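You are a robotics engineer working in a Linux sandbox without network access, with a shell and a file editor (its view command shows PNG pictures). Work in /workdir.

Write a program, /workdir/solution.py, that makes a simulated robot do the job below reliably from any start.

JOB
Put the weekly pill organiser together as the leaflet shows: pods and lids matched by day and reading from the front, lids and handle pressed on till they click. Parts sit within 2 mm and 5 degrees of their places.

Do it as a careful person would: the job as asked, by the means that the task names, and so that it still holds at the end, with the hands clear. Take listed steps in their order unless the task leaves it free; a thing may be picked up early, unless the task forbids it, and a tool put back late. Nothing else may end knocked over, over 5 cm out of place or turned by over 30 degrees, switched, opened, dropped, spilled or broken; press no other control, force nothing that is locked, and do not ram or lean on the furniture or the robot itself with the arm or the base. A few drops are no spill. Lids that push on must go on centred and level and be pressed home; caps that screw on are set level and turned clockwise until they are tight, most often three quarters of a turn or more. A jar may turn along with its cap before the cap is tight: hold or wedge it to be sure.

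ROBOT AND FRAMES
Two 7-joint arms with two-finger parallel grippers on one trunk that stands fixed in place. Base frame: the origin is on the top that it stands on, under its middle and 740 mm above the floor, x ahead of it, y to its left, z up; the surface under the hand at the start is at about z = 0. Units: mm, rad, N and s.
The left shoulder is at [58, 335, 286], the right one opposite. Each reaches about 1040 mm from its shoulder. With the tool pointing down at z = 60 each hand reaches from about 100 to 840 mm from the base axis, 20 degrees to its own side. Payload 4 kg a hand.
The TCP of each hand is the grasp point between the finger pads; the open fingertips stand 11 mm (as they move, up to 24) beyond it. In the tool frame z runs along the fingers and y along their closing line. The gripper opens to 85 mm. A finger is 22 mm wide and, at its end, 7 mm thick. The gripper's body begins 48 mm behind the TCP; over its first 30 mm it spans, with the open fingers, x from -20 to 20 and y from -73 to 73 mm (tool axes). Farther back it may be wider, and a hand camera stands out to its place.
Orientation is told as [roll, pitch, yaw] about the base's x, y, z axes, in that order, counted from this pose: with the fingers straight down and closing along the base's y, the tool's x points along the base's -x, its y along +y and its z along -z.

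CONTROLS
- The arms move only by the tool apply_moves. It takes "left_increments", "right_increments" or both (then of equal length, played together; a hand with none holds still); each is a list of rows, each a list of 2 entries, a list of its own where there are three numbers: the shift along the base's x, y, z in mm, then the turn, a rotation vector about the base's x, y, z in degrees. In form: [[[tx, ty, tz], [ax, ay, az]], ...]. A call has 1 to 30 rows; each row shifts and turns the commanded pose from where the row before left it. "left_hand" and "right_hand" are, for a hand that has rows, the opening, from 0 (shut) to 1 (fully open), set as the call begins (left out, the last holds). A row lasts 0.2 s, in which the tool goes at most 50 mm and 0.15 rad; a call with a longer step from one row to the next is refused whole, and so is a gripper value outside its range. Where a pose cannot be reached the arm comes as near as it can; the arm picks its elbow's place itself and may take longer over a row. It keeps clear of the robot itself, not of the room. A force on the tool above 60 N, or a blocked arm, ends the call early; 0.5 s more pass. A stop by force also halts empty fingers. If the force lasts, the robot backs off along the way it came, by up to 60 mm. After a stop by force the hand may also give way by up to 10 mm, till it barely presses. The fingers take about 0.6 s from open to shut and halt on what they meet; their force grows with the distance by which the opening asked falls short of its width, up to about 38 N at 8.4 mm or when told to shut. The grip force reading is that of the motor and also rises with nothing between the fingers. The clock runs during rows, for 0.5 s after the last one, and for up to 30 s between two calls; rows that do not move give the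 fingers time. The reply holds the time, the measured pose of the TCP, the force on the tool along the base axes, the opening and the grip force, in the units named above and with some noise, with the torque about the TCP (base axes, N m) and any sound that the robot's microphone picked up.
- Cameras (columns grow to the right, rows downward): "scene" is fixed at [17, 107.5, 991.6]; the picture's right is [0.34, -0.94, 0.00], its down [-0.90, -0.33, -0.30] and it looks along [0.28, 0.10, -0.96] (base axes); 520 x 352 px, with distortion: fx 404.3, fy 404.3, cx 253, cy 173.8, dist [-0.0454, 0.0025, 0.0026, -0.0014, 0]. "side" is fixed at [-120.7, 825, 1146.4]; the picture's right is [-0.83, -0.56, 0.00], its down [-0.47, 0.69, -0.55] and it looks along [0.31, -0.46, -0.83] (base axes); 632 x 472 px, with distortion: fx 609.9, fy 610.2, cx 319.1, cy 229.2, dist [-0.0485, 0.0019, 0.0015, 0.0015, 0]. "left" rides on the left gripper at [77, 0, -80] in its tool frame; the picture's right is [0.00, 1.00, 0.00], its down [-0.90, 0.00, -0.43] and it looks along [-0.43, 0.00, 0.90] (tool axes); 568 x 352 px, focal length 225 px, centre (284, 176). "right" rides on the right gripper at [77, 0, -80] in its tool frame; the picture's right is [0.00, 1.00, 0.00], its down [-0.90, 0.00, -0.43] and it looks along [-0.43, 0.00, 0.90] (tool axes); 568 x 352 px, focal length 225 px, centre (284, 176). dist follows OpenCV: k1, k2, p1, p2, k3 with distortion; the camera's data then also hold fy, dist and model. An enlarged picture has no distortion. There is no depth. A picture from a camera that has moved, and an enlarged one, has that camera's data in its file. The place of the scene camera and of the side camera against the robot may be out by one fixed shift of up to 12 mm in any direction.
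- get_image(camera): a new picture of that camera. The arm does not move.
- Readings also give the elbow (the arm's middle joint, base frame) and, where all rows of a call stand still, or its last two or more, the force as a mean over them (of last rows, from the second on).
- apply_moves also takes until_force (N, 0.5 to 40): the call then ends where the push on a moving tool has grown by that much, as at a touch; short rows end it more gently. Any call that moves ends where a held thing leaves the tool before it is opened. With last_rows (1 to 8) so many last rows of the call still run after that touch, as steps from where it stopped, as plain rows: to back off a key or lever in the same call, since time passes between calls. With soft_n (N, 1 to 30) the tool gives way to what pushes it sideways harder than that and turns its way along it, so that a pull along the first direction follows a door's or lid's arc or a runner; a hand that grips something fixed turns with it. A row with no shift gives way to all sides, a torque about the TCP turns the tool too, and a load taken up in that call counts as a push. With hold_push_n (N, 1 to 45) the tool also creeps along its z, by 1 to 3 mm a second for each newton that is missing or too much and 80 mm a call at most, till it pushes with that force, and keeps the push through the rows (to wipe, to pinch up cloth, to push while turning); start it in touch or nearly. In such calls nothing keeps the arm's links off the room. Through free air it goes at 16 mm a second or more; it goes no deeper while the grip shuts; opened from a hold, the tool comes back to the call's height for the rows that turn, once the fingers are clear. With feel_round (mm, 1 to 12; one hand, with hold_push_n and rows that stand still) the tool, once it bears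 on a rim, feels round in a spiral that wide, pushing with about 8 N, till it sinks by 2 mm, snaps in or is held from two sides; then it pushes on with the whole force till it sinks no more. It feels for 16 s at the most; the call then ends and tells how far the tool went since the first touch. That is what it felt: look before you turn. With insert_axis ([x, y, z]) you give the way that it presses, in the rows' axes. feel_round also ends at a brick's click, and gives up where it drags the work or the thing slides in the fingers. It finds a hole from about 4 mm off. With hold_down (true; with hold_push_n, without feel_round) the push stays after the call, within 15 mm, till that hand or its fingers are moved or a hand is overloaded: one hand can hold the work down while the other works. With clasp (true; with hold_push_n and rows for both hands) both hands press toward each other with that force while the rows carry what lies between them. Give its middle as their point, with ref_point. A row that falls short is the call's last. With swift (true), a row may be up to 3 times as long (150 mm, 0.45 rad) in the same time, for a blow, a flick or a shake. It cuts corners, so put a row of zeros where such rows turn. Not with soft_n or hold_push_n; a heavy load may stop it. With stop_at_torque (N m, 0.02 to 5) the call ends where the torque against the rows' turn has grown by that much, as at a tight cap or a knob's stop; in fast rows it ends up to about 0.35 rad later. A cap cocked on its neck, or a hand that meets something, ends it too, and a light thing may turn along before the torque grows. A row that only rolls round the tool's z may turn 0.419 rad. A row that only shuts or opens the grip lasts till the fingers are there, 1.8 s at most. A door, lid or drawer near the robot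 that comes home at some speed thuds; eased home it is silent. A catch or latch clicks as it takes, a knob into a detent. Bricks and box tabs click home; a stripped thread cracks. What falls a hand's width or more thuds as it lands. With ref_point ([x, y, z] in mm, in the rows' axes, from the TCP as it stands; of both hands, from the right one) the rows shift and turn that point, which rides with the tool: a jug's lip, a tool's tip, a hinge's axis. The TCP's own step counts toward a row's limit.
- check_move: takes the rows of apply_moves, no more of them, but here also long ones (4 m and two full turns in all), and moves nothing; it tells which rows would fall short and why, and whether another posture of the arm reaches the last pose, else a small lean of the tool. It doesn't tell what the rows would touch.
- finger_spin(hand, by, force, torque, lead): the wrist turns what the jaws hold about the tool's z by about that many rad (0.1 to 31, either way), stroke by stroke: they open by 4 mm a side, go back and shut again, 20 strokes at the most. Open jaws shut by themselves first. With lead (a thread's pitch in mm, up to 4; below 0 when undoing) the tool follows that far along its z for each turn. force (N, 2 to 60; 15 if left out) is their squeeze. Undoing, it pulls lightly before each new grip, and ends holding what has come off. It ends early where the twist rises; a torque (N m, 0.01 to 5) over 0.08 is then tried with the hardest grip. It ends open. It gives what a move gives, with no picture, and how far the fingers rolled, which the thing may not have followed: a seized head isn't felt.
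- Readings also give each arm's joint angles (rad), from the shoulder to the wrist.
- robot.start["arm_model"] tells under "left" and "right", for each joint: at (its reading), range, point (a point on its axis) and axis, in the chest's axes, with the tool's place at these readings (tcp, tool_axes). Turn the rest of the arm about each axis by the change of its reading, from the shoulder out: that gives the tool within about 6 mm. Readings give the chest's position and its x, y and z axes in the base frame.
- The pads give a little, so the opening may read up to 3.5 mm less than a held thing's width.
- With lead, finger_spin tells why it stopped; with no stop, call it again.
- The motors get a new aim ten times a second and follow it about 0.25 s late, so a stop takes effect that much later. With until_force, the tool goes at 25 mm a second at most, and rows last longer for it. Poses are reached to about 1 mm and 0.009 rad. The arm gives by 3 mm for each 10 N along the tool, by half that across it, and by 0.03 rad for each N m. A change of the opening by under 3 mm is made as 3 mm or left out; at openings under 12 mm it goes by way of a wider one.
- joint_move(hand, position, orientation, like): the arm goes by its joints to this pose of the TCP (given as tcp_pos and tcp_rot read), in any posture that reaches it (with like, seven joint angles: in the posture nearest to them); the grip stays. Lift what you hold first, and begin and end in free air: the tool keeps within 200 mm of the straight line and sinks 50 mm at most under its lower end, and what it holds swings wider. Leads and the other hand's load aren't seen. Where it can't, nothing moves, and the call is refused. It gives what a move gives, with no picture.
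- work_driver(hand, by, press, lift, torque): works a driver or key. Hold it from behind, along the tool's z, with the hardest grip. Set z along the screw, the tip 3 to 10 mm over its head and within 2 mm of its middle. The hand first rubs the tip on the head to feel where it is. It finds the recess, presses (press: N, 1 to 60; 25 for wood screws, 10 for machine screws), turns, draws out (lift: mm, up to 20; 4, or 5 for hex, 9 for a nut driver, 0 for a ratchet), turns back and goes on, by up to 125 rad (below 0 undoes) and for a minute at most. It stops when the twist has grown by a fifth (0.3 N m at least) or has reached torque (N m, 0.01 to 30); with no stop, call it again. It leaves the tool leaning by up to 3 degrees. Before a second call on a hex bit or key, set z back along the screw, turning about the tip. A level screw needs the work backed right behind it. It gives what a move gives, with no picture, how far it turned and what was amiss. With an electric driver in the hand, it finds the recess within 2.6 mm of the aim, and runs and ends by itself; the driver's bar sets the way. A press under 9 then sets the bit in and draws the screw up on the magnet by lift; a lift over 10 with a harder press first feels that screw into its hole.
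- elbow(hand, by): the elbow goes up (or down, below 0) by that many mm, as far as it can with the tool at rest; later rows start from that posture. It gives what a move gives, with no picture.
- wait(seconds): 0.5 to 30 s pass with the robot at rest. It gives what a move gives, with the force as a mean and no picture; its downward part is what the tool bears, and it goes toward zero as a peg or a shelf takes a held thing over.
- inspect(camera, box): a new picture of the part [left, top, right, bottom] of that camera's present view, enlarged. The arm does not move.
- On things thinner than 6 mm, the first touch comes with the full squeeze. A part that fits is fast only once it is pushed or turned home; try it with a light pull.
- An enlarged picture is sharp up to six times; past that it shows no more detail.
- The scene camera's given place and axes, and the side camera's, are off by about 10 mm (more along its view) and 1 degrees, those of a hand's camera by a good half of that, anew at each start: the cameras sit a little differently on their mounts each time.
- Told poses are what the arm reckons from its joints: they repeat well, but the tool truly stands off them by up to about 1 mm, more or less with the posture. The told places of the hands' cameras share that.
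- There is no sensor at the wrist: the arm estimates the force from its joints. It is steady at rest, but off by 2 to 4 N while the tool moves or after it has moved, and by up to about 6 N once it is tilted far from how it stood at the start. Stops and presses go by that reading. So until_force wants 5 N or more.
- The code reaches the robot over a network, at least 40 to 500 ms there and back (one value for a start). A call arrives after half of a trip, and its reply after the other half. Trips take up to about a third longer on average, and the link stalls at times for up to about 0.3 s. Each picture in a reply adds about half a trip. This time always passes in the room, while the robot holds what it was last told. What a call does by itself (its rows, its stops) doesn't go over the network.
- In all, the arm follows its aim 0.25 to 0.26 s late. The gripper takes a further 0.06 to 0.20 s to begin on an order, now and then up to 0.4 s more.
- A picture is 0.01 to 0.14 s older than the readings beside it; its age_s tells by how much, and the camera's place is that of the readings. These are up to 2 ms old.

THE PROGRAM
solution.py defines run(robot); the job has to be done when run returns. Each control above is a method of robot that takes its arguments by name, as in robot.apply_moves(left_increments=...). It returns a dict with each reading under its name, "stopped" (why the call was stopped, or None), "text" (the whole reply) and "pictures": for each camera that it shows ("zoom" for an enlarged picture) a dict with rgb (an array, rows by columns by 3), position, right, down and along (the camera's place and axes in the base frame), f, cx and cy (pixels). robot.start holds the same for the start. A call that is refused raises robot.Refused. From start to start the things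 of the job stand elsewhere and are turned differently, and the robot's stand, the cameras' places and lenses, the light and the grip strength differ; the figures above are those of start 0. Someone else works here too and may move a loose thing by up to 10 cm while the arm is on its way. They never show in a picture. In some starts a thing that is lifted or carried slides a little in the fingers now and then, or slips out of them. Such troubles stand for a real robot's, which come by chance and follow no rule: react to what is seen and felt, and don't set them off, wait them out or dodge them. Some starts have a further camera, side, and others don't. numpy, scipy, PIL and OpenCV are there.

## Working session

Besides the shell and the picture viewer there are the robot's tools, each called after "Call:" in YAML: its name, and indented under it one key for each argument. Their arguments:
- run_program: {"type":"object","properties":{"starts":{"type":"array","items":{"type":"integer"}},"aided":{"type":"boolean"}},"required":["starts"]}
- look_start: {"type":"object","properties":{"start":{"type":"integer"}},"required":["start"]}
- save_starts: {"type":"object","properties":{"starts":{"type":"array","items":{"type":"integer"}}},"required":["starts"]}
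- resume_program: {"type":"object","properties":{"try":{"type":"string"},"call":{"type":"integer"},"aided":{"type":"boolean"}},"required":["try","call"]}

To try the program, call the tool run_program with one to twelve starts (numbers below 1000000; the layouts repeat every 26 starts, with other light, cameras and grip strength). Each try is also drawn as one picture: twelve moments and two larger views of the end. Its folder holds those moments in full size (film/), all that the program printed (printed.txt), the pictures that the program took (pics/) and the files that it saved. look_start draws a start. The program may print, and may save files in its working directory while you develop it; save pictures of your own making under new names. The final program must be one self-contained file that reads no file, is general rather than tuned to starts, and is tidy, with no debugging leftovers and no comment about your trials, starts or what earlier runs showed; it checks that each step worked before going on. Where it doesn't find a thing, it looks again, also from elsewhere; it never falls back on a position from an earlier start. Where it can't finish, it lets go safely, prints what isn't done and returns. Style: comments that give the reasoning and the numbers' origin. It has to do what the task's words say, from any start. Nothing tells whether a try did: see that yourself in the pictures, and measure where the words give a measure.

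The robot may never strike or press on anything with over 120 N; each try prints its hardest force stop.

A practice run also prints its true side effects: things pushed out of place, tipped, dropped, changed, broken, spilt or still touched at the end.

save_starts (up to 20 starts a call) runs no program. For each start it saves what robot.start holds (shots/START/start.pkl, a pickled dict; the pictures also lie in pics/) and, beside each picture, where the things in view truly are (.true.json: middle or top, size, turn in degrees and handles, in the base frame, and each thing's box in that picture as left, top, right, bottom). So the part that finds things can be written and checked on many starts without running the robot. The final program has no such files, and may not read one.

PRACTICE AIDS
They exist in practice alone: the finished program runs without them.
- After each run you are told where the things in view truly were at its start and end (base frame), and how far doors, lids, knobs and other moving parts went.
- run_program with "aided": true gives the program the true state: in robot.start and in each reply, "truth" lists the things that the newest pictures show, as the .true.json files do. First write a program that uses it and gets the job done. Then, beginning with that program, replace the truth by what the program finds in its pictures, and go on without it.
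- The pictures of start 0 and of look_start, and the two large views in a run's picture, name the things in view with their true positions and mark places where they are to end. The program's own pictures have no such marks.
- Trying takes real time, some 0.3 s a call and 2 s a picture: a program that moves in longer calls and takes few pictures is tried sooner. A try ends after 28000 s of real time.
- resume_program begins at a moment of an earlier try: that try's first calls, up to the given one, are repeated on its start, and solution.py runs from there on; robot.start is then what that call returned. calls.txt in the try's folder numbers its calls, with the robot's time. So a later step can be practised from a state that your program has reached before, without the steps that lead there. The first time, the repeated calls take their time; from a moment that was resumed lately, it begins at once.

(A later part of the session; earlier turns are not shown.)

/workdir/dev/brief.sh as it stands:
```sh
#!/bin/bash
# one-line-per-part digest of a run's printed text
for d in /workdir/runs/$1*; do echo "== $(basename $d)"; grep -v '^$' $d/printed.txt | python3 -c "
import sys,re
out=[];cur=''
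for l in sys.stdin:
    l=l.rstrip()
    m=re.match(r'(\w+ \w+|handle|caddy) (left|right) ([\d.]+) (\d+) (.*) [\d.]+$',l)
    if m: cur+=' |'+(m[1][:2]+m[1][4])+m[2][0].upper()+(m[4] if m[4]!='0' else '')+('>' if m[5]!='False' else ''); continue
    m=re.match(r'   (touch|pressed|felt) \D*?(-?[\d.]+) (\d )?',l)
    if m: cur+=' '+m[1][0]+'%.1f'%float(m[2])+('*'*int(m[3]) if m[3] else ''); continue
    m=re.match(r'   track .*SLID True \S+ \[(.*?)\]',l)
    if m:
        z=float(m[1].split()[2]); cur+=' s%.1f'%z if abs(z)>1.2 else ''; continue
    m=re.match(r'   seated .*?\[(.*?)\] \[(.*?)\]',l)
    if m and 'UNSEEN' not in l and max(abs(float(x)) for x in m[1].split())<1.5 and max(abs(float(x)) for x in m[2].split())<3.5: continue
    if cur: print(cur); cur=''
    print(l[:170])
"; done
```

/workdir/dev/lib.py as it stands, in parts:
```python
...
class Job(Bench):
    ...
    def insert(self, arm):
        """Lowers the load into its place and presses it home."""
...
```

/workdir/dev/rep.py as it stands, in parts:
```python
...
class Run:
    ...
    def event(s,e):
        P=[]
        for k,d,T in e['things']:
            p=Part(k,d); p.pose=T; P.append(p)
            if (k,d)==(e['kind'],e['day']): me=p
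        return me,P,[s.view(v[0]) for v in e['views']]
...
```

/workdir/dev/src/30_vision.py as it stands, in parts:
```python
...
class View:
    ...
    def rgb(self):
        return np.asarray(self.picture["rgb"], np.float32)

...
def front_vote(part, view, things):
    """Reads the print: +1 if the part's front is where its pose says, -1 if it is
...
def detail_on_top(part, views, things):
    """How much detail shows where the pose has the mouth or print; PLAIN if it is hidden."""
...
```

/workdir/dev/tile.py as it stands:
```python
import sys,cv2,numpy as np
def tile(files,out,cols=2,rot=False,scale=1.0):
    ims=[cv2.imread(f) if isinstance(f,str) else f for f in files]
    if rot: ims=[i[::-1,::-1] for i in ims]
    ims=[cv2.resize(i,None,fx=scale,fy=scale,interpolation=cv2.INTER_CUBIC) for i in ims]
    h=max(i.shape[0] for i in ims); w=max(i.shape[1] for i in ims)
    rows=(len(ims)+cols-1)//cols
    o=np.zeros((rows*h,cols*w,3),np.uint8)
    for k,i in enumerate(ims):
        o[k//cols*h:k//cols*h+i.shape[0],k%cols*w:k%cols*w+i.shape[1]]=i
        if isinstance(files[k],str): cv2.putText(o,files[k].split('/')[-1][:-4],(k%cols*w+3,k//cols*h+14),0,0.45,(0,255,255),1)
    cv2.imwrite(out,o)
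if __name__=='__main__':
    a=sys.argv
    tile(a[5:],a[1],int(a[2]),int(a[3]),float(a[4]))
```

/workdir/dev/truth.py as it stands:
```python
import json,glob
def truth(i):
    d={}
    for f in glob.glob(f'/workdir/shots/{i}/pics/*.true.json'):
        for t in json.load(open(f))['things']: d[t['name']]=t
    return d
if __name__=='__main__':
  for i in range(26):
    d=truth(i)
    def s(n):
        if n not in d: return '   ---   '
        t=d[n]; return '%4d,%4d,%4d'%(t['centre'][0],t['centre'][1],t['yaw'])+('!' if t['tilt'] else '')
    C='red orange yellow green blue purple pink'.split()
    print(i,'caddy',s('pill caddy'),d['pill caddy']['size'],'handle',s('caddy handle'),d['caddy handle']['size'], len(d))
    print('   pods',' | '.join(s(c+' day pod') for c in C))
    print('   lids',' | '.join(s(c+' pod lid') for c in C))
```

Call:
run_program:
  starts: [58,67,66,71,52,53,54,55,56,57,65,72]

```text
start 58: the program ran to its end; ended at 1799 s after 1214 calls; force stops 0; side effects: none; picture: runs/017_start58/film.png
truly, at the start (base frame, mm): pill caddy middle [154.0, 117.0, 9.0], turned 90.0 degrees; red day pod middle [138.0, 411.0, 14.0], turned -88.0 degrees; orange day pod middle [530.0, 467.0, 14.0], turned -63.0 degrees; yellow day pod middle [255.0, 370.0, 14.0], turned -77.0 degrees; green day pod middle [278.0, 498.0, 14.0], turned -68.0 degrees; blue day pod middle [352.0, 512.0, 14.0], turned -61.0 degrees; purple day pod middle [307.0, 278.0, 14.0], turned -120.0 degrees; pink day pod middle [392.0, 439.0, 14.0], turned 7.0 degrees; red pod lid middle [325.0, -95.0, 7.0], turned 96.0 degrees; orange pod lid middle [341.0, 121.0, 7.0], turned -80.0 degrees; yellow pod lid middle [357.0, 49.0, 7.0], turned -79.0 degrees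; green pod lid middle [240.0, 8.0, 7.0], turned -109.0 degrees; blue pod lid middle [451.0, -12.0, 7.0], turned -68.0 degrees; purple pod lid middle [472.0, -83.0, 7.0], turned -59.0 degrees; pink pod lid middle [172.0, -101.0, 7.0], turned -117.0 degrees; caddy handle middle [447.0, 187.0, 32.0], turned -102.0 degrees
truly, at the end (base frame, mm): pill caddy middle [185.0, 145.0, 9.0], turned 90.0 degrees; red day pod middle [180.0, 37.0, 19.0], turned 90.0 degrees; orange day pod middle [180.0, 73.0, 19.0], turned 90.0 degrees; yellow day pod middle [180.0, 109.0, 19.0], turned 90.0 degrees; green day pod middle [179.0, 146.0, 19.0], turned 90.0 degrees; blue day pod middle [179.0, 181.0, 19.0], turned 90.0 degrees; purple day pod middle [179.0, 218.0, 19.0], turned 90.0 degrees; pink day pod middle [179.0, 254.0, 19.0], turned 90.0 degrees; red pod lid middle [180.0, 37.0, 35.0], turned 90.0 degrees; orange pod lid middle [180.0, 73.0, 35.0], turned 90.0 degrees; yellow pod lid middle [174.0, 105.0, 39.0], turned -180.0 degrees; green pod lid middle [255.0, 91.0, 7.0], turned -150.0 degrees; blue pod lid middle [451.0, -12.0, 7.0], turned -68.0 degrees; purple pod lid middle [472.0, -83.0, 7.0], turned -59.0 degrees; pink pod lid middle [172.0, -101.0, 7.0], turned -117.0 degrees; caddy handle middle [447.0, 187.0, 32.0], turned -102.0 degrees

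start 67: the program ran to its end; ended at 960 s after 640 calls; force stops 0; side effects: none; picture: runs/017_start67/film.png
truly, at the start (base frame, mm): pill caddy middle [175.0, -300.0, 9.0], turned 83.0 degrees; red day pod middle [212.0, -31.0, 14.0], turned -55.0 degrees; orange day pod middle [537.0, -40.0, 14.0], turned -111.0 degrees; yellow day pod middle [221.0, -93.0, 14.0], turned -92.0 degrees; green day pod middle [331.0, -24.0, 14.0], turned -66.0 degrees; blue day pod middle [454.0, -7.0, 14.0], turned -100.0 degrees; purple day pod middle [396.0, -207.0, 14.0], turned 0.0 degrees; pink day pod middle [353.0, -124.0, 14.0], turned -70.0 degrees; red pod lid middle [322.0, -624.0, 7.0], turned -129.0 degrees; orange pod lid middle [432.0, -423.0, 7.0], turned -64.0 degrees; yellow pod lid middle [168.0, -500.0, 7.0], turned -115.0 degrees; green pod lid middle [286.0, -444.0, 7.0], turned -83.0 degrees; blue pod lid middle [400.0, -510.0, 7.0], turned -51.0 degrees; purple pod lid middle [494.0, -578.0, 7.0], turned -88.0 degrees; pink pod lid middle [234.0, -603.0, 7.0], turned -85.0 degrees; caddy handle middle [343.0, -323.0, 32.0], turned -88.0 degrees
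truly, at the end (base frame, mm): pill caddy middle [218.0, -297.0, 9.0], turned 83.0 degrees; red day pod middle [201.0, -404.0, 19.0], turned 84.0 degrees; orange day pod middle [204.0, -368.0, 19.0], turned 84.0 degrees; yellow day pod middle [209.0, -332.0, 19.0], turned 83.0 degrees; green day pod middle [213.0, -297.0, 19.0], turned 84.0 degrees; blue day pod middle [217.0, -261.0, 19.0], turned 83.0 degrees; purple day pod middle [221.0, -225.0, 19.0], turned 83.0 degrees; pink day pod middle [225.0, -189.0, 19.0], turned 84.0 degrees; red pod lid middle [201.0, -404.0, 35.0], turned 83.0 degrees; orange pod lid middle [204.0, -368.0, 35.0], turned 84.0 degrees; yellow pod lid middle [209.0, -332.0, 35.0], turned 83.0 degrees; green pod lid middle [213.0, -297.0, 35.0], turned 84.0 degrees; blue pod lid middle [217.0, -261.0, 35.0], turned 83.0 degrees; purple pod lid middle [221.0, -225.0, 35.0], turned 83.0 degrees; pink pod lid middle [225.0, -189.0, 35.0], turned 84.0 degrees; caddy handle middle [212.0, -296.0, 37.0], turned -97.0 degrees

start 66: the program ran to its end; ended at 1257 s after 796 calls; force stops 0; side effects: none; picture: runs/017_start66/film.png
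truly, at the start (base frame, mm): pill caddy middle [226.0, 283.0, 9.0], turned -119.0 degrees; red day pod middle [372.0, 527.0, 14.0], turned 59.0 degrees; orange day pod middle [623.0, 299.0, 14.0], turned -119.0 degrees; yellow day pod middle [383.0, 250.0, 14.0], turned -145.0 degrees; green day pod middle [404.0, 437.0, 14.0], turned -51.0 degrees; blue day pod middle [505.0, 388.0, 14.0], turned -114.0 degrees; purple day pod middle [427.0, 355.0, 14.0], turned -123.0 degrees; pink day pod middle [512.0, 262.0, 14.0], turned -146.0 degrees; red pod lid middle [97.0, 19.0, 7.0], turned -117.0 degrees; orange pod lid middle [265.0, -17.0, 7.0], turned 145.0 degrees; yellow pod lid middle [83.0, 126.0, 7.0], turned -122.0 degrees; green pod lid middle [202.0, 29.0, 7.0], turned -111.0 degrees; blue pod lid middle [227.0, -118.0, 7.0], turned -106.0 degrees; purple pod lid middle [147.0, -58.0, 7.0], turned -112.0 degrees; pink pod lid middle [7.0, 154.0, 7.0], turned 68.0 degrees; caddy handle middle [396.0, 120.0, 32.0], turned -149.0 degrees
truly, at the end (base frame, mm): pill caddy middle [228.0, 286.0, 9.0], turned -119.0 degrees; red day pod middle [286.0, 377.0, 19.0], turned -119.0 degrees; orange day pod middle [268.0, 346.0, 19.0], turned -119.0 degrees; yellow day pod middle [251.0, 315.0, 19.0], turned -119.0 degrees; green day pod middle [233.0, 283.0, 19.0], turned -119.0 degrees; blue day pod middle [216.0, 251.0, 19.0], turned -119.0 degrees; purple day pod middle [198.0, 220.0, 19.0], turned -119.0 degrees; pink day pod middle [181.0, 189.0, 19.0], turned -119.0 degrees; red pod lid middle [286.0, 377.0, 35.0], turned -119.0 degrees; orange pod lid middle [268.0, 346.0, 35.0], turned -120.0 degrees; yellow pod lid middle [251.0, 315.0, 35.0],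 turned -119.0 degrees; green pod lid middle [233.0, 283.0, 35.0], turned -119.0 degrees; blue pod lid middle [216.0, 251.0, 35.0], turned -119.0 degrees; purple pod lid middle [198.0, 220.0, 35.0], turned -119.0 degrees; pink pod lid middle [181.0, 189.0, 35.0], turned -119.0 degrees; caddy handle middle [233.0, 283.0, 37.0], turned -119.0 degrees

start 71: the program ran to its end; ended at 982 s after 565 calls; force stops 0; side effects: none; picture: runs/017_start71/film.png
truly, at the start (base frame, mm): pill caddy middle [323.0, -54.0, 9.0], turned -99.0 degrees; red day pod middle [138.0, 245.0, 14.0], turned 158.0 degrees; orange day pod middle [497.0, 203.0, 14.0], turned -121.0 degrees; yellow day pod middle [223.0, 141.0, 14.0], turned -60.0 degrees; green day pod middle [260.0, 236.0, 14.0], turned -77.0 degrees; blue day pod middle [349.0, 255.0, 14.0], turned -96.0 degrees; purple day pod middle [325.0, 180.0, 14.0], turned -96.0 degrees; pink day pod middle [400.0, 136.0, 14.0], turned -79.0 degrees; red pod lid middle [273.0, -376.0, 7.0], turned -91.0 degrees; orange pod lid middle [481.0, -186.0, 7.0], turned -21.0 degrees; yellow pod lid middle [163.0, -271.0, 7.0], turned -102.0 degrees; green pod lid middle [202.0, -172.0, 7.0], turned -70.0 degrees; blue pod lid middle [483.0, -272.0, 7.0], turned 76.0 degrees; purple pod lid middle [344.0, -266.0, 7.0], turned -64.0 degrees; pink pod lid middle [169.0, -335.0, 7.0], turned -94.0 degrees; caddy handle middle [424.0, -70.0, 32.0], turned -93.0 degrees
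truly, at the end (base frame, mm): pill caddy middle [324.0, -52.0, 9.0], turned -98.0 degrees; red day pod middle [345.0, 54.0, 19.0], turned -98.0 degrees; orange day pod middle [340.0, 18.0, 19.0], turned -98.0 degrees; yellow day pod middle [335.0, -17.0, 19.0], turned -98.0 degrees; green day pod middle [330.0, -53.0, 19.0], turned -98.0 degrees; blue day pod middle [325.0, -89.0, 19.0], turned -98.0 degrees; purple day pod middle [321.0, -124.0, 19.0], turned -97.0 degrees; pink day pod middle [316.0, -160.0, 19.0], turned -98.0 degrees; red pod lid middle [345.0, 54.0, 35.0], turned -98.0 degrees; orange pod lid middle [340.0, 18.0, 35.0], turned -98.0 degrees; yellow pod lid middle [335.0, -17.0, 35.0], turned -98.0 degrees; green pod lid middle [330.0, -53.0, 35.0], turned -98.0 degrees; blue pod lid middle [325.0, -89.0, 35.0], turned -97.0 degrees; purple pod lid middle [321.0, -124.0, 35.0], turned -98.0 degrees; pink pod lid middle [316.0, -160.0, 35.0], turned -98.0 degrees; caddy handle middle [330.0, -53.0, 37.0], turned -98.0 degrees

start 52: the program ran to its end; ended at 710 s after 578 calls; force stops 0; side effects: none; picture: runs/017_start52/film.png
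truly, at the start (base frame, mm): pill caddy middle [202.0, 222.0, 9.0], turned -87.0 degrees; red day pod middle [161.0, 487.0, 14.0], turned -11.0 degrees; orange day pod middle [497.0, 470.0, 14.0], turned -89.0 degrees; yellow day pod middle [232.0, 412.0, 14.0], turned -87.0 degrees; green day pod middle [275.0, 478.0, 14.0], turned -70.0 degrees; blue day pod middle [293.0, 551.0, 14.0], turned -70.0 degrees; purple day pod middle [340.0, 407.0, 14.0], turned -90.0 degrees; pink day pod middle [350.0, 473.0, 14.0], turned -75.0 degrees; red pod lid middle [324.0, -116.0, 7.0], turned -126.0 degrees; orange pod lid middle [415.0, 53.0, 7.0], turned -102.0 degrees; yellow pod lid middle [168.0, -5.0, 7.0], turned -68.0 degrees; green pod lid middle [338.0, -8.0, 7.0], turned -58.0 degrees; blue pod lid middle [494.0, -59.0, 7.0], turned -16.0 degrees; purple pod lid middle [489.0, 24.0, 7.0], turned -97.0 degrees; pink pod lid middle [251.0, -102.0, 7.0], turned -97.0 degrees; caddy handle middle [353.0, 234.0, 32.0], turned 111.0 degrees
truly, at the end (base frame, mm): pill caddy middle [195.0, 224.0, 9.0], turned -87.0 degrees; red day pod middle [195.0, 332.0, 19.0], turned -87.0 degrees; orange day pod middle [197.0, 297.0, 19.0], turned -87.0 degrees; yellow day pod middle [198.0, 261.0, 19.0], turned -87.0 degrees; green day pod middle [201.0, 225.0, 19.0], turned -87.0 degrees; blue day pod middle [203.0, 189.0, 19.0], turned -87.0 degrees; purple day pod middle [206.0, 153.0, 19.0], turned -86.0 degrees; pink day pod middle [208.0, 117.0, 19.0], turned -87.0 degrees; red pod lid middle [195.0, 332.0, 35.0], turned -87.0 degrees; orange pod lid middle [197.0, 297.0, 35.0], turned -87.0 degrees; yellow pod lid middle [198.0, 261.0, 35.0], turned -87.0 degrees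; green pod lid middle [201.0, 225.0, 35.0], turned -87.0 degrees; blue pod lid middle [203.0, 189.0, 35.0], turned -87.0 degrees; purple pod lid middle [206.0, 153.0, 35.0], turned -86.0 degrees; pink pod lid middle [208.0, 117.0, 35.0], turned -87.0 degrees; caddy handle middle [201.0, 225.0, 37.0], turned 93.0 degrees

start 53: the program ran to its end; ended at 778 s after 523 calls; force stops 0; side effects: none; picture: runs/017_start53/film.png
truly, at the start (base frame, mm): pill caddy middle [215.0, -55.0, 9.0], turned 170.0 degrees; red day pod middle [188.0, 294.0, 14.0], turned -148.0 degrees; orange day pod middle [480.0, 233.0, 14.0], turned 37.0 degrees; yellow day pod middle [136.0, 154.0, 14.0], turned -59.0 degrees; green day pod middle [270.0, 285.0, 14.0], turned -93.0 degrees; blue day pod middle [363.0, 338.0, 14.0], turned -66.0 degrees; purple day pod middle [226.0, 101.0, 14.0], turned -118.0 degrees; pink day pod middle [294.0, 198.0, 14.0], turned -71.0 degrees; red pod lid middle [328.0, -285.0, 7.0], turned -114.0 degrees; orange pod lid middle [425.0, -171.0, 7.0], turned -72.0 degrees; yellow pod lid middle [138.0, -164.0, 7.0], turned -90.0 degrees; green pod lid middle [235.0, -175.0, 7.0], turned -53.0 degrees; blue pod lid middle [518.0, -236.0, 7.0], turned -71.0 degrees; purple pod lid middle [418.0, -269.0, 7.0], turned -92.0 degrees; pink pod lid middle [246.0, -314.0, 7.0], turned 0.0 degrees; caddy handle middle [409.0, 15.0, 32.0], turned -94.0 degrees
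truly, at the end (base frame, mm): pill caddy middle [215.0, -54.0, 9.0], turned 169.0 degrees; red day pod middle [320.0, -79.0, 19.0], turned 169.0 degrees; orange day pod middle [285.0, -73.0, 19.0], turned 170.0 degrees; yellow day pod middle [249.0, -67.0, 19.0], turned 169.0 degrees; green day pod middle [213.0, -60.0, 19.0], turned 169.0 degrees; blue day pod middle [178.0, -53.0, 19.0], turned 169.0 degrees; purple day pod middle [143.0, -46.0, 19.0], turned 169.0 degrees; pink day pod middle [108.0, -41.0, 19.0], turned 170.0 degrees; red pod lid middle [320.0, -79.0, 35.0], turned 169.0 degrees; orange pod lid middle [285.0, -73.0, 35.0], turned 170.0 degrees; yellow pod lid middle [249.0, -67.0, 35.0], turned 169.0 degrees; green pod lid middle [213.0, -60.0, 35.0], turned 169.0 degrees; blue pod lid middle [178.0, -53.0, 35.0], turned 169.0 degrees; purple pod lid middle [143.0, -46.0, 35.0], turned 169.0 degrees; pink pod lid middle [108.0, -41.0, 35.0], turned 170.0 degrees; caddy handle middle [214.0, -60.0, 37.0], turned -10.0 degrees

start 54: the program ran to its end; ended at 569 s after 474 calls; force stops 0; side effects: none; picture: runs/017_start54/film.png
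truly, at the start (base frame, mm): pill caddy middle [262.0, 182.0, 9.0], turned -89.0 degrees; red day pod middle [139.0, 472.0, 14.0], turned -124.0 degrees; orange day pod middle [493.0, 489.0, 14.0], turned -99.0 degrees; yellow day pod middle [165.0, 329.0, 14.0], turned -110.0 degrees; green day pod middle [234.0, 488.0, 14.0], turned -107.0 degrees; blue day pod middle [310.0, 541.0, 14.0], turned -59.0 degrees; purple day pod middle [233.0, 424.0, 14.0], turned -113.0 degrees; pink day pod middle [415.0, 453.0, 14.0], turned -83.0 degrees; red pod lid middle [320.0, -73.0, 7.0], turned -102.0 degrees; orange pod lid middle [412.0, 20.0, 7.0], turned -74.0 degrees; yellow pod lid middle [162.0, 14.0, 7.0], turned -83.0 degrees; green pod lid middle [340.0, -6.0, 7.0], turned -74.0 degrees; blue pod lid middle [485.0, -101.0, 7.0], turned -89.0 degrees; purple pod lid middle [310.0, -137.0, 7.0], turned -97.0 degrees; pink pod lid middle [235.0, -42.0, 7.0], turned -106.0 degrees; caddy handle middle [398.0, 235.0, 32.0], turned -61.0 degrees
truly, at the end (base frame, mm): pill caddy middle [311.0, 174.0, 9.0], turned -98.0 degrees; red day pod middle [333.0, 280.0, 19.0], turned -98.0 degrees; orange day pod middle [327.0, 244.0, 19.0], turned -99.0 degrees; yellow day pod middle [322.0, 209.0, 19.0], turned -98.0 degrees; green day pod middle [316.0, 173.0, 19.0], turned -99.0 degrees; blue day pod middle [312.0, 137.0, 19.0], turned -98.0 degrees; purple day pod middle [306.0, 102.0, 19.0], turned -99.0 degrees; pink day pod middle [301.0, 67.0, 19.0], turned -98.0 degrees; red pod lid middle [333.0, 280.0, 35.0], turned -98.0 degrees; orange pod lid middle [412.0, 20.0, 7.0], turned -74.0 degrees; yellow pod lid middle [162.0, 14.0, 7.0], turned -83.0 degrees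; green pod lid middle [340.0, -6.0, 7.0], turned -74.0 degrees; blue pod lid middle [485.0, -101.0, 7.0], turned -89.0 degrees; purple pod lid middle [310.0, -137.0, 7.0], turned -97.0 degrees; pink pod lid middle [235.0, -42.0, 7.0], turned -106.0 degrees; caddy handle middle [421.0, 121.0, 32.0], turned -90.0 degrees

start 55: the program ran to its end; ended at 1471 s after 927 calls; force stops 0; side effects: none; picture: runs/017_start55/film.png
truly, at the start (base frame, mm): pill caddy middle [173.0, 118.0, 9.0], turned -4.0 degrees; red day pod middle [177.0, 358.0, 14.0], turned -79.0 degrees; orange day pod middle [443.0, 361.0, 14.0], turned -71.0 degrees; yellow day pod middle [71.0, 227.0, 14.0], turned -95.0 degrees; green day pod middle [274.0, 402.0, 14.0], turned 146.0 degrees; blue day pod middle [352.0, 392.0, 14.0], turned -86.0 degrees; purple day pod middle [315.0, 238.0, 14.0], turned -95.0 degrees; pink day pod middle [311.0, 293.0, 14.0], turned -82.0 degrees; red pod lid middle [289.0, -213.0, 7.0], turned -85.0 degrees; orange pod lid middle [262.0, -31.0, 7.0], turned -110.0 degrees; yellow pod lid middle [119.0, -38.0, 7.0], turned -118.0 degrees; green pod lid middle [345.0, -48.0, 7.0], turned -119.0 degrees; blue pod lid middle [351.0, -117.0, 7.0], turned -84.0 degrees; purple pod lid middle [429.0, -187.0, 7.0], turned -125.0 degrees; pink pod lid middle [140.0, -210.0, 7.0], turned -57.0 degrees; caddy handle middle [411.0, 77.0, 32.0], turned -93.0 degrees
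truly, at the end (base frame, mm): pill caddy middle [173.0, 115.0, 9.0], turned -1.0 degrees; red day pod middle [65.0, 123.0, 19.0], turned -1.0 degrees; orange day pod middle [101.0, 123.0, 19.0], turned -1.0 degrees; yellow day pod middle [137.0, 122.0, 19.0], turned -2.0 degrees; green day pod middle [173.0, 121.0, 19.0], turned -1.0 degrees; blue day pod middle [209.0, 120.0, 19.0], turned -1.0 degrees; purple day pod middle [245.0, 119.0, 19.0], turned -1.0 degrees; pink day pod middle [281.0, 118.0, 19.0], turned -2.0 degrees; red pod lid middle [65.0, 123.0, 35.0], turned -1.0 degrees; orange pod lid middle [101.0, 123.0, 35.0], turned -1.0 degrees; yellow pod lid middle [137.0, 122.0, 35.0], turned -2.0 degrees; green pod lid middle [173.0, 121.0, 35.0], turned -1.0 degrees; blue pod lid middle [209.0, 120.0, 35.0], turned -1.0 degrees; purple pod lid middle [245.0, 119.0, 35.0], turned -1.0 degrees; pink pod lid middle [281.0, 118.0, 35.0], turned -2.0 degrees; caddy handle middle [173.0, 121.0, 38.0], turned 179.0 degrees

start 56: the program ran to its end; ended at 777 s after 532 calls; force stops 0; side effects: none; picture: runs/017_start56/film.png
truly, at the start (base frame, mm): pill caddy middle [254.0, 97.0, 9.0], turned -101.0 degrees; red day pod middle [157.0, 304.0, 14.0], turned -93.0 degrees; orange day pod middle [514.0, 366.0, 14.0], turned -78.0 degrees; yellow day pod middle [244.0, 346.0, 14.0], turned -134.0 degrees; green day pod middle [270.0, 426.0, 14.0], turned 64.0 degrees; blue day pod middle [421.0, 409.0, 14.0], turned -71.0 degrees; purple day pod middle [315.0, 339.0, 14.0], turned -94.0 degrees; pink day pod middle [370.0, 280.0, 14.0], turned -90.0 degrees; red pod lid middle [328.0, -193.0, 7.0], turned -98.0 degrees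; orange pod lid middle [477.0, -12.0, 7.0], turned -83.0 degrees; yellow pod lid middle [231.0, -99.0, 7.0], turned -111.0 degrees; green pod lid middle [374.0, -131.0, 7.0], turned -85.0 degrees; blue pod lid middle [533.0, -149.0, 7.0], turned -81.0 degrees; purple pod lid middle [443.0, -124.0, 7.0], turned 98.0 degrees; pink pod lid middle [149.0, -175.0, 7.0], turned 58.0 degrees; caddy handle middle [406.0, 97.0, 32.0], turned -83.0 degrees
truly, at the end (base frame, mm): pill caddy middle [254.0, 99.0, 9.0], turned -101.0 degrees; red day pod middle [281.0, 203.0, 19.0], turned -101.0 degrees; orange day pod middle [274.0, 168.0, 19.0], turned -101.0 degrees; yellow day pod middle [267.0, 133.0, 19.0], turned -101.0 degrees; green day pod middle [260.0, 98.0, 19.0], turned -101.0 degrees; blue day pod middle [253.0, 62.0, 19.0], turned -102.0 degrees; purple day pod middle [246.0, 27.0, 19.0], turned -101.0 degrees; pink day pod middle [239.0, -9.0, 19.0], turned -101.0 degrees; red pod lid middle [281.0, 203.0, 35.0], turned -101.0 degrees; orange pod lid middle [274.0, 168.0, 35.0], turned -101.0 degrees; yellow pod lid middle [267.0, 133.0, 35.0], turned -101.0 degrees; green pod lid middle [260.0, 98.0, 35.0], turned -101.0 degrees; blue pod lid middle [253.0, 62.0, 35.0], turned -102.0 degrees; purple pod lid middle [246.0, 27.0, 35.0], turned -101.0 degrees; pink pod lid middle [239.0, -9.0, 35.0], turned -101.0 degrees; caddy handle middle [260.0, 98.0, 37.0], turned -101.0 degrees

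start 57: the program ran to its end; ended at 807 s after 566 calls; force stops 0; side effects: none; picture: runs/017_start57/film.png
truly, at the start (base frame, mm): pill caddy middle [232.0, 1.0, 9.0], turned -97.0 degrees; red day pod middle [122.0, 214.0, 14.0], turned -51.0 degrees; orange day pod middle [502.0, 284.0, 14.0], turned 66.0 degrees; yellow day pod middle [241.0, 203.0, 14.0], turned -88.0 degrees; green day pod middle [296.0, 310.0, 14.0], turned -132.0 degrees; blue day pod middle [407.0, 304.0, 14.0], turned -81.0 degrees; purple day pod middle [310.0, 200.0, 14.0], turned -170.0 degrees; pink day pod middle [413.0, 220.0, 14.0], turned -113.0 degrees; red pod lid middle [320.0, -264.0, 7.0], turned -99.0 degrees; orange pod lid middle [412.0, -213.0, 7.0], turned -92.0 degrees; yellow pod lid middle [124.0, -137.0, 7.0], turned -101.0 degrees; green pod lid middle [247.0, -196.0, 7.0], turned -96.0 degrees; blue pod lid middle [544.0, -258.0, 7.0], turned -20.0 degrees; purple pod lid middle [460.0, -283.0, 7.0], turned -119.0 degrees; pink pod lid middle [201.0, -314.0, 7.0], turned -73.0 degrees; caddy handle middle [406.0, -29.0, 32.0], turned -103.0 degrees
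truly, at the end (base frame, mm): pill caddy middle [229.0, -4.0, 9.0], turned -97.0 degrees; red day pod middle [247.0, 102.0, 19.0], turned -97.0 degrees; orange day pod middle [243.0, 67.0, 19.0], turned -97.0 degrees; yellow day pod middle [239.0, 31.0, 19.0], turned -97.0 degrees; green day pod middle [235.0, -5.0, 19.0], turned -97.0 degrees; blue day pod middle [231.0, -41.0, 19.0], turned -97.0 degrees; purple day pod middle [226.0, -76.0, 19.0], turned -97.0 degrees; pink day pod middle [222.0, -113.0, 19.0], turned -97.0 degrees; red pod lid middle [247.0, 102.0, 35.0], turned -97.0 degrees; orange pod lid middle [243.0, 67.0, 35.0], turned -97.0 degrees; yellow pod lid middle [239.0, 31.0, 35.0], turned -97.0 degrees; green pod lid middle [235.0, -5.0, 35.0], turned -97.0 degrees; blue pod lid middle [231.0, -41.0, 35.0], turned -97.0 degrees; purple pod lid middle [226.0, -76.0, 35.0], turned -97.0 degrees; pink pod lid middle [222.0, -113.0, 35.0], turned -97.0 degrees; caddy handle middle [235.0, -5.0, 37.0], turned -97.0 degrees

start 65: the program ran to its end; ended at 1110 s after 635 calls; force stops 0; side effects: none; picture: runs/017_start65/film.png
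truly, at the start (base frame, mm): pill caddy middle [191.0, -24.0, 9.0], turned 60.0 degrees; red day pod middle [235.0, 290.0, 14.0], turned -105.0 degrees; orange day pod middle [368.0, 350.0, 14.0], turned -122.0 degrees; yellow day pod middle [171.0, 159.0, 14.0], turned -92.0 degrees; green day pod middle [249.0, 169.0, 14.0], turned -83.0 degrees; blue day pod middle [490.0, 275.0, 14.0], turned -76.0 degrees; purple day pod middle [325.0, 201.0, 14.0], turned -86.0 degrees; pink day pod middle [380.0, 251.0, 14.0], turned -89.0 degrees; red pod lid middle [326.0, -266.0, 7.0], turned -98.0 degrees; orange pod lid middle [405.0, -199.0, 7.0], turned -86.0 degrees; yellow pod lid middle [203.0, -212.0, 7.0], turned -101.0 degrees; green pod lid middle [342.0, -135.0, 7.0], turned -84.0 degrees; blue pod lid middle [488.0, -263.0, 7.0], turned 39.0 degrees; purple pod lid middle [333.0, -329.0, 7.0], turned -88.0 degrees; pink pod lid middle [148.0, -291.0, 7.0], turned -58.0 degrees; caddy handle middle [443.0, 31.0, 32.0], turned -70.0 degrees
truly, at the end (base frame, mm): pill caddy middle [191.0, -23.0, 9.0], turned 59.0 degrees; red day pod middle [131.0, -112.0, 19.0], turned 59.0 degrees; orange day pod middle [149.0, -82.0, 19.0], turned 60.0 degrees; yellow day pod middle [168.0, -51.0, 19.0], turned 60.0 degrees; green day pod middle [186.0, -20.0, 19.0], turned 59.0 degrees; blue day pod middle [204.0, 11.0, 19.0], turned 59.0 degrees; purple day pod middle [223.0, 42.0, 19.0], turned 60.0 degrees; pink day pod middle [241.0, 73.0, 19.0], turned 60.0 degrees; red pod lid middle [131.0, -112.0, 35.0], turned 59.0 degrees; orange pod lid middle [149.0, -82.0, 35.0], turned 60.0 degrees; yellow pod lid middle [168.0, -51.0, 35.0], turned 60.0 degrees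; green pod lid middle [186.0, -20.0, 35.0], turned 59.0 degrees; blue pod lid middle [204.0, 11.0, 35.0], turned 59.0 degrees; purple pod lid middle [223.0, 42.0, 35.0], turned 60.0 degrees; pink pod lid middle [241.0, 73.0, 35.0], turned 60.0 degrees; caddy handle middle [186.0, -19.0, 37.0], turned -121.0 degrees

start 72: the program ran to its end; ended at 844 s after 628 calls; force stops 0; side effects: none; picture: runs/017_start72/film.png
truly, at the start (base frame, mm): pill caddy middle [171.0, 159.0, 9.0], turned 175.0 degrees; red day pod middle [166.0, 314.0, 14.0], turned -96.0 degrees; orange day pod middle [505.0, 391.0, 14.0], turned -131.0 degrees; yellow day pod middle [143.0, 254.0, 14.0], turned -116.0 degrees; green day pod middle [267.0, 409.0, 14.0], turned -115.0 degrees; blue day pod middle [352.0, 372.0, 14.0], turned -100.0 degrees; purple day pod middle [281.0, 304.0, 14.0], turned -109.0 degrees; pink day pod middle [460.0, 262.0, 14.0], turned -121.0 degrees; red pod lid middle [333.0, -200.0, 7.0], turned -120.0 degrees; orange pod lid middle [478.0, 6.0, 7.0], turned -104.0 degrees; yellow pod lid middle [119.0, -6.0, 7.0], turned -76.0 degrees; green pod lid middle [206.0, 13.0, 7.0], turned -76.0 degrees; blue pod lid middle [490.0, -163.0, 7.0], turned -69.0 degrees; purple pod lid middle [302.0, -39.0, 7.0], turned -101.0 degrees; pink pod lid middle [144.0, -163.0, 7.0], turned -75.0 degrees; caddy handle middle [418.0, 72.0, 32.0], turned -87.0 degrees
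truly, at the end (base frame, mm): pill caddy middle [171.0, 161.0, 9.0], turned 176.0 degrees; red day pod middle [278.0, 147.0, 19.0], turned 176.0 degrees; orange day pod middle [242.0, 149.0, 19.0], turned 176.0 degrees; yellow day pod middle [206.0, 152.0, 19.0], turned 176.0 degrees; green day pod middle [170.0, 154.0, 19.0], turned 176.0 degrees; blue day pod middle [134.0, 158.0, 19.0], turned 176.0 degrees; purple day pod middle [98.0, 160.0, 19.0], turned 176.0 degrees; pink day pod middle [62.0, 163.0, 19.0], turned 176.0 degrees; red pod lid middle [278.0, 147.0, 35.0], turned 176.0 degrees; orange pod lid middle [242.0, 149.0, 35.0], turned 176.0 degrees; yellow pod lid middle [206.0, 152.0, 35.0], turned 176.0 degrees; green pod lid middle [170.0, 154.0, 35.0], turned 176.0 degrees; blue pod lid middle [134.0, 158.0, 35.0], turned 176.0 degrees; purple pod lid middle [98.0, 160.0, 35.0], turned 176.0 degrees; pink pod lid middle [62.0, 163.0, 35.0], turned 176.0 degrees; caddy handle middle [170.0, 155.0, 37.0], turned 176.0 degrees
```

```bash
cd /workdir/dev; cp -r src src_017; ./brief.sh 017_start58; ./brief.sh 017_start54; ./brief.sh 017_start55; cat show.py; cat rep.py
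```

```text
== 017_start58
survey 84 155.2 missing []
 |MOpL35> |MOpR45 t-0.2 |TUpL> |TUpR12 t0.3 |WEpR12
  ! 219 stopped in row 4 (right hand): the held thing left the tool; the commanded pose is now the measured one
WED pod: the WED pod slipped out of the fingers
   fallen 240 WED pod 1.08 [255. 362.  14.] up [0. 0. 1.] []
 |WEpR12
  ! 256 stopped in row 24 (right hand): the held thing left the tool; the commanded pose is now the measured one
WED pod: the WED pod slipped out of the fingers
   fallen 279 WED pod 1.0 [171. 126.  31.] up [ 0. -0.  1.] []
 |WEpR> |WEpR t0.5 |THpL12 t0.4 |FRpL12 s-3.6 t0.5 |SApL24 t-0.3 |SUpL>
  ! 444 stopped in row 5 (left hand): the held thing left the tool; the commanded pose is now the measured one
SUN pod: the SUN pod slipped out of the fingers
   fallen 466 SUN pod 1.01 [374. 405.  14.] up [ 0. -0.  1.] []
 |SUpR35
  ! 490 stopped in row 24 (right hand): the held thing left the tool; the commanded pose is now the measured one
SUN pod: the SUN pod slipped out of the fingers
   fallen 511 SUN pod 1.06 [320. 320.  14.] up [ 0. -0.  1.] []
 |SUpL24 t-0.0 |THlL> |cayR> |MOlR s-5.4 t-0.0 p-1.7* |TUlR t5.0 p4.5 f5.0 p4.8 s-4.7 t-0.1 p-1.5* |WElR>
  ! 676 stopped in row 9 (right hand): the held thing left the tool; the commanded pose is now the measured one
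WED lid: the WED lid slipped out of the fingers
   fallen 699 WED lid 1.04 [339.  28.   6.] up [-0. -0.  1.] []
 |WElR
  ! 715 stopped in row 21 (right hand): the held thing left the tool; the commanded pose is now the measured one
WED lid: the WED lid slipped out of the fingers
   fallen 737 WED lid 0.52 [174. 104.  36.] up [0.01 0.04 1.  ] []
   fallen 752 WED lid 0.39 [181. 100.  48.] up [-0.74  0.05  0.67] []
   fallen 768 WED lid 0.1 [181. 164.  58.] up [-0.62 -0.76  0.16] []
   fallen 784 WED lid 0.45 [189. 102.  53.] up [ 0.97 -0.18  0.17] []
WED lid: the WED lid is nowhere to be seen
   fallen 857 WED lid 0.48 [174. 108.  34.] up [-0.02 -0.05  1.  ] []
   fallen 874 WED lid 0.31 [160. 107.  55.] up [-0.33 -0.88 -0.34] []
   fallen 890 WED lid 0.46 [166. 108.  49.] up [-0.93 -0.21  0.28] []
   fallen 943 WED lid 0.41 [182. 104.  49.] up [ 0.9  -0.03  0.44] []
WED lid: the WED lid is nowhere to be seen
   fallen 984 WED lid 0.46 [175. 101.  50.] up [ 0.99 -0.02  0.11] []
   fallen 999 WED lid 0.43 [175. 105.  36.] up [ 0.09 -0.05  0.99] []
   fallen 1014 WED lid 0.56 [180. 108.  45.] up [-0.78  0.11  0.61] []
   fallen 1030 WED lid 0.14 [158.  83.  41.] up [0.76 0.48 0.43] []
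WED lid: the WED lid is nowhere to be seen
   fallen 1103 WED lid 0.42 [186. 110.  50.] up [ 0.92 -0.04  0.38] []
   fallen 1120 WED lid 0.14 [166.  98.  62.] up [-0.34 -0.86 -0.37] []
   fallen 1136 WED lid 0.5 [169. 109.  48.] up [-0.84 -0.06  0.53] []
   fallen 1190 WED lid 0.24 [177. 107.  53.] up [ 0.95 -0.03  0.31] []
WED lid: the WED lid is nowhere to be seen
Stopped: the WED lid is nowhere to be seen. Not in place: WED lid, THU lid, FRI lid, SAT lid, SUN lid, handle
END {'check_move': 377, 'apply_moves': 512, 'joint_move': 18, 'get_image': 164, 'elbow': 19, 'inspect': 124} cpu 253
== 017_start54
survey 85 142.4 missing []
 |halR> |MOpL24 t-0.1 |TUpL t0.0 |WEpR12> |WEpR t0.2 |THpL12 t-0.1 |FRpL t-0.2 |SApL12 t-0.3 |SUpL t-0.2 |MOlL t0.4 p-1.3*
TUE lid: the TUE lid's print can't be read
   fallen 387 TUE lid 1.04 [412.  21.   6.] up [ 0. -0.  1.] []
TUE lid: the TUE lid's print can't be read
   fallen 421 TUE lid 1.02 [412.  20.   6.] up [0. 0. 1.] []
TUE lid: the TUE lid's print can't be read
   fallen 455 TUE lid 1.02 [412.  21.   6.] up [-0.  0.  1.] []
TUE lid: the TUE lid's print can't be read
Stopped: the TUE lid's print can't be read. Not in place: TUE lid, WED lid, THU lid, FRI lid, SAT lid, SUN lid, handle
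END {'check_move': 132, 'apply_moves': 211, 'joint_move': 5, 'get_image': 56, 'elbow': 8, 'inspect': 62} cpu 64
== 017_start55
survey 86 171.1 missing []
 |MOpR> |MOpR t-0.5 |TUpL> |TUpR t0.1 |WEpR24> |WEpR t0.1 |THpR12> |THpR t-0.2 |FRpL t0.6 |SApL t0.1 |SUpL
SUN pod: the fingers shut to 0 mm on the SUN pod
   fallen 447 SUN pod 1.05 [331. 361.  14.] up [ 0. -0.  1.] []
 |SUpL t-0.1 |MOlR t0.3 p-1.2* |TUlR t0.9 p-0.4* |WElR12>
  ! 546 stopped in row 7 (right hand): the held thing left the tool; the commanded pose is now the measured one
WED lid: the WED lid slipped out of the fingers
   fallen 568 WED lid 1.03 [135. -42.   7.] up [-0. -0.  1.] []
 |WElR t0.9 p-1.0* |THlR t1.0 p-0.5* |FRlR t1.3 p-0.4* |SAlR t0.4 p-1.2* |SUlL s-4.5 t0.4 p-1.4* |halR t27.4 p27.4 f19.4 p19.2 p14.4 f13.3 p13.3 s-12.5 p6.7 f5.5 p4.1 p11.8 f4.1 p3.5 p2.8 f3.0 p2.2
handle: the handle doesn't go in
 s7.4 |halR s-6.8 t17.4 p16.9 f16.6 p16.6 s-3.1 p16.6 f13.0 p12.8 p12.6 f12.5 p12.5 s2.3 p23.4 f15.7 p15.6
   track 846 handle False 0.36
 p15.6 f15.6 p15.5
handle: the handle doesn't go in
   track 858 handle False 0.43
 |halR s7.9 t23.5 p22.8 f13.7 p13.6 s-2.0 p9.7 f8.4 p8.5 p8.2 f-3.2 p-4.4*
  ! 922 heard: pop
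The organiser is together.
END {'check_move': 269, 'apply_moves': 486, 'joint_move': 9, 'get_image': 95, 'elbow': 9, 'inspect': 59} cpu 80
import sys; sys.path.insert(0,'/workdir/dev')
from rep import *
r=Run(sys.argv[1]); lo,hi=int(sys.argv[2]),int(sys.argv[3])
for i in range(lo-1,min(hi,len(r.log))):
    k,a,o=r.log[i]
    if o is None: print(i+1,k,'REFUSED'); continue
    if k in('apply_moves','elbow','joint_move'):
        n=a.get('hand') or [x for x in a if 'incre' in x][0].split('_')[0]
        rows=np.array(a.get(n+'_increments',[[[0]*3]*2]))
        print(i+1,k[:5],n[0],len(rows),rows.sum(0).ravel().round(1),{x:y for x,y in a.items() if 'incre' not in x},'->',o[n+'_tcp_pos'],o[n+'_tcp_rot'],'F',o[n+'_force'],'w',o[n+'_width'],[l[:110] for l in o['text'].split('\n') if not re.match('(left|right)[_ ]|chest|t:',l)])
    elif k=='check_move': print(i+1,'check',o['text'][:130])
    else: print(i+1,k,a['camera'])
import pickle,sys,glob,time
sys.path.insert(0,'/workdir/dev')
from vis import *
import lib
class Stop(Exception): pass
class Run:
    def __init__(s,name):
        s.dir=sorted(glob.glob(f'/workdir/runs/*{name}'))[-1]; s.s=int(s.dir.split('start')[-1])
        s.d=pickle.load(open(s.dir+'/log.pkl','rb')); s.log=s.d['log']; s.ev=s.d['ev']
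        s.start=s.d.get('start') or pickle.load(open(f'/workdir/shots/{s.s}/start.pkl','rb'))
        for c,p in s.start['pictures'].items():
            if 'rgb' not in p: p['rgb']=cv2.imread(f'{s.dir}/pics/000_{c}.png')[:,:,::-1].copy()
    def pic(s,n):
        k,a,o=s.log[n-1]; p=dict(list(o['pictures'].values())[0])
        F=sorted((int(f.split('/')[-1].split('_')[0]),f) for f in glob.glob(f'{s.dir}/pics/*.png') if '/000_' not in f)
        p['rgb']=cv2.imread(F[s.pics().index(n)][1])[:,:,::-1].copy(); return p
    def reading(s,n):
        for k,a,o in s.log[:n][::-1]:
            if o and 'left_tcp_pos' in o: return o
        return s.start
    def job(s,n=None):
        r=Fake(s); j=Job(r)
        for a in j.arms: a.camera.error,a.camera.white,a.camera.table=s.d['cams'][a.name]
        j.room.taken=np.unpackbits(s.d['taken'])[:j.room.taken.size].reshape(j.room.taken.shape).astype(bool)
        poses=s.d['poses']
        if n:
            e=[e for e in s.ev if e['n']<=n]
            if e: poses=e[-1]['things']
            j.arms[0].readings.update(s.reading(n))
            for a in j.arms: a.aim=a.pose
        for k,d,T in poses:
            for p in [j.caddy]+j.parts:
                if (p.kind,p.day)==(k,d): p.pose=T; p.in_doubt=False
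        return j
    def view(s,n):
        k,a,o=s.log[n-1]; c=Camera(); name=a['camera']
        if name=='scene': return View(s.pic(n),c)
        c.error,c.white,c.table=s.d['cams'][name]; arm=Arm(Fake(s),dict(s.reading(n)),name); v=View(s.pic(n),c,arm); v.n=n; return v
    def event(s,e):
        P=[]
        for k,d,T in e['things']:
            p=Part(k,d); p.pose=T; P.append(p)
            if (k,d)==(e['kind'],e['day']): me=p
        return me,P,[s.view(v[0]) for v in e['views']]
    def pics(s,a=0,b=10**9): return [i+1 for i,(k,_,o) in enumerate(s.log) if k in('get_image','inspect') and o and a<=i+1<=b]
class Fake:
    Refused=Stop
    def __init__(s,run): s.start=run.start
    def check_move(s,**k): return {'text':''}
def roommap(j,k=5):
    j.room.distance(np.zeros((1,3))); solid=j.room.fields[0]<0
    h=np.where(solid.any(2),solid.shape[2]-solid[:,:,::-1].argmax(2),0)
    im=cv2.applyColorMap((h*9).astype(np.uint8),cv2.COLORMAP_JET); im[h==0]=255; im[j.room.fields[1]<0]//=3
    im=cv2.resize(im,None,fx=k,fy=k,interpolation=cv2.INTER_NEAREST)
    for p in j.things():
        q=(p.surroundings(0)[:,:2]-j.room.cells[0,0,0,:2])/10*k+k/2
        cv2.polylines(im,[cv2.convexHull(q[:,::-1].astype(np.int32))],True,(0,140,0),1)
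    return im[::-1,::-1][8*k:-10*k]
```

```bash
cd /workdir/dev; cat vis.py; cat readstat.py; cat > /tmp/a.py <<'EOF'
import sys; sys.path.insert(0,'/workdir/dev')
from rep import *
r=Run('017_start54'); ims=[]
for e in r.ev:
    if e['kind']=='lid' and e['day']==1:
        me,P,V=r.event(e); me.pose=e['after']; v=V[0]
        print(e['n'],round(e['score'],2),'detail',round(detail_on_top(me,[v],P),3),'vote',front_vote(me,v,P))
        ims.append(v.rgb.astype(np.uint8)[:,:,::-1])
ims=[cv2.resize(i,(568,352)) for i in ims[:4]]
cv2.imwrite('/tmp/a.png',np.vstack([np.hstack(ims[:2]),np.hstack(ims[2:4])]))
EOF
python3 /tmp/a.py
```

```text
import pickle,sys,time
sys.path.insert(0,'/workdir/dev')
from lib import *
from tile import tile
np.set_printoptions(precision=2,suppress=True,linewidth=170)
C='red orange yellow green blue purple pink'.split()
class FakeArm:
    def __init__(s,n): s.name=n; s.camera=Camera()
def load(s,calib=True):
    log,tr=pickle.load(open(f'/workdir/runs/007_start{s}/survey.pkl','rb'))
    arms={n:FakeArm(n) for n in('left','right')}; V=[]
    for p in log:
        a=arms[p['cam']]; a.pose=p['tool']; a.opening=p['opening']; v=View(p,a.camera,a); v.arm=a; v.tag=p['tag']; V.append(v)
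    if calib:
        cal=pickle.load(open('/workdir/dev/cal.pkl','rb'))
        for a in arms.values(): a.camera.error,a.camera.white=cal[s,a.name]
    return arms,V,tr
def tname(p): return {'caddy':'pill caddy','handle':'caddy handle'}.get(p.kind) or C[p.day]+(' day pod' if p.kind=='pod' else ' pod lid')
def tpose(tr,p): t=tr[tname(p)]; return flat(*t['centre'][:2],0,t['yaw']*DEG)
def err(tr,p,pose=None):
    pose=p.pose if pose is None else pose; T=tpose(tr,p)
    return np.r_[(pose-T)[:2,3],wrap(2*(yaw_of(pose)-yaw_of(T)))/2/DEG]
def draw(v,parts,k=2,reach=1,things=None):
    im=cv2.resize(v.picture['rgb'][:,:,::-1],None,fx=k,fy=k,interpolation=cv2.INTER_CUBIC)
    for p in parts:
        e=Edges(p,v,things or parts,reach)
        for u,w,f in zip(v.project(apply(p.pose,e.points)),e.pixels,e.found):
            cv2.circle(im,tuple(np.round((u+.5)*k-.5).astype(int).tolist()),1,(255,255,0) if f else (0,0,255),-1)
            if f: im[int(round((w[1]+.5)*k-.5))%im.shape[0],int(round((w[0]+.5)*k-.5))%im.shape[1]]=(255,0,255)
    return im
import sys; sys.path.insert(0,'/workdir/dev')
from rep import *
from truth import truth
import glob
def one(d):
    r=Run(d.split('/')[-1]); out=[]; tr=truth(r.s%26); taken=set()
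    for e in r.ev:
        key=e['kind'],e['day']
        if e['day'] is None or not e['ok'] or tuple(e['sizes'])!=STANDING: 
            if tuple(e['sizes'])==SLID: taken.add(key)
            continue
        if r.log[e['n']-1][0]!='inspect': continue
        me,P,V=r.event(e); me.pose=e['after']; v=V[0]
        cad=[p for p in P if p.kind=='caddy']
        if key in taken:
            if me.pose[2,3]<3.5: continue
            yaw=yaw_of(cad[0].pose)
        else:
            if tname(me) not in tr: continue
            yaw=tr[tname(me)]['yaw']*DEG
        right=np.cos(yaw-yaw_of(me.pose))>0
        toward = unit(apply(inverse(me.pose), v.eye))
        if me.kind=='pod':
            pts=apply(me.pose,grid(np.arange(-12, 12, 0.25), [25 * np.sign(toward[1])],np.arange(15, 23, 0.25)).reshape(96,-1,3))
            px=v.project(pts); own=(dayness(2*sample(v.chroma,px,False),me.day)>0.5).mean(); wall=sample(v.rgb,px)
            st=cv2.GaussianBlur(wall, (0, 0), 4, sigmaY=2)- cv2.GaussianBlur(wall, (0, 0), 4, sigmaY=8)
            c=np.abs(st).max(-1).mean() / wall.max(-1).mean()
            out.append(('pod',me.day,(toward[1]<0)==right,own,c,front_vote(me,v,P)*(2*right-1),d[-11:],e['n'],None if me.kind=='pod' else (top if right else top[::-1,::-1])))
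        else:
            pts=apply(me.pose,grid(np.arange(-14, 14, 0.25), np.linspace(-21, 21, 170), [13]).reshape(112,-1,3))
            px=v.project(pts); own=(dayness(2*sample(v.chroma,px,False),me.day)>0.5).mean(); top=sample(v.rgb,px); ink=[]
            for half in np.split(top[28:84], 2, axis=1):
                bare = np.linspace(half[:, :8].mean(1), half[:, -8:].mean(1), 85, axis=1)
                ink.append(np.abs(half - bare)[:, 14:70].max(-1).mean())
            out.append(('lid',me.day,True,own,(ink[0]/ink[1])**(2*right-1),front_vote(me,v,P)*(2*right-1),d[-11:],e['n'],None if me.kind=='pod' else (top if right else top[::-1,::-1])))
    return out
from multiprocessing import Pool
with Pool(2) as p: R=sum(p.map(one,sorted(glob.glob('/workdir/runs/'+sys.argv[1]+'_*'))),[])
for kind,front in (('pod',True),('pod',False),('lid',True)):
    for day in range(7):
        A=np.array([x[3:6] for x in R if x[:3]==(kind,day,front)])
        print(kind,front,day,len(A),'own',np.sort(A[:,0])[:2],'c',np.sort(A[:,1])[[0,1,-2,-1]]*(100 if kind=='pod' else 1),'zero',(A[:,2]==0).sum(),'wrong',(A[:,2]<0).sum())
print([x[6:8] for x in R if x[5]<0])
pickle.dump([x for x in R if x[0]=='lid'],open('/tmp/lids.pkl','wb'))
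356 0.8 detail 0.03 vote 0
359 0.8 detail 0.03 vote 0
362 0.79 detail 0.03 vote 0
365 0.76 detail 0.03 vote 0
368 0.81 detail 0.03 vote 0
390 0.8 detail 0.03 vote 0
393 0.79 detail 0.03 vote 0
396 0.8 detail 0.03 vote 0
399 0.74 detail 0.03 vote 0
402 0.81 detail 0.104 vote 0
424 0.8 detail 0.03 vote 0
427 0.8 detail 0.03 vote 0
430 0.8 detail 0.03 vote 0
433 0.81 detail 0.03 vote 0
436 0.8 detail 0.03 vote 0
458 0.8 detail 0.03 vote 0
461 0.79 detail 0.03 vote 0
464 0.8 detail 0.03 vote 0
467 0.74 detail 0.03 vote 0
470 0.81 detail 0.03 vote 0
```

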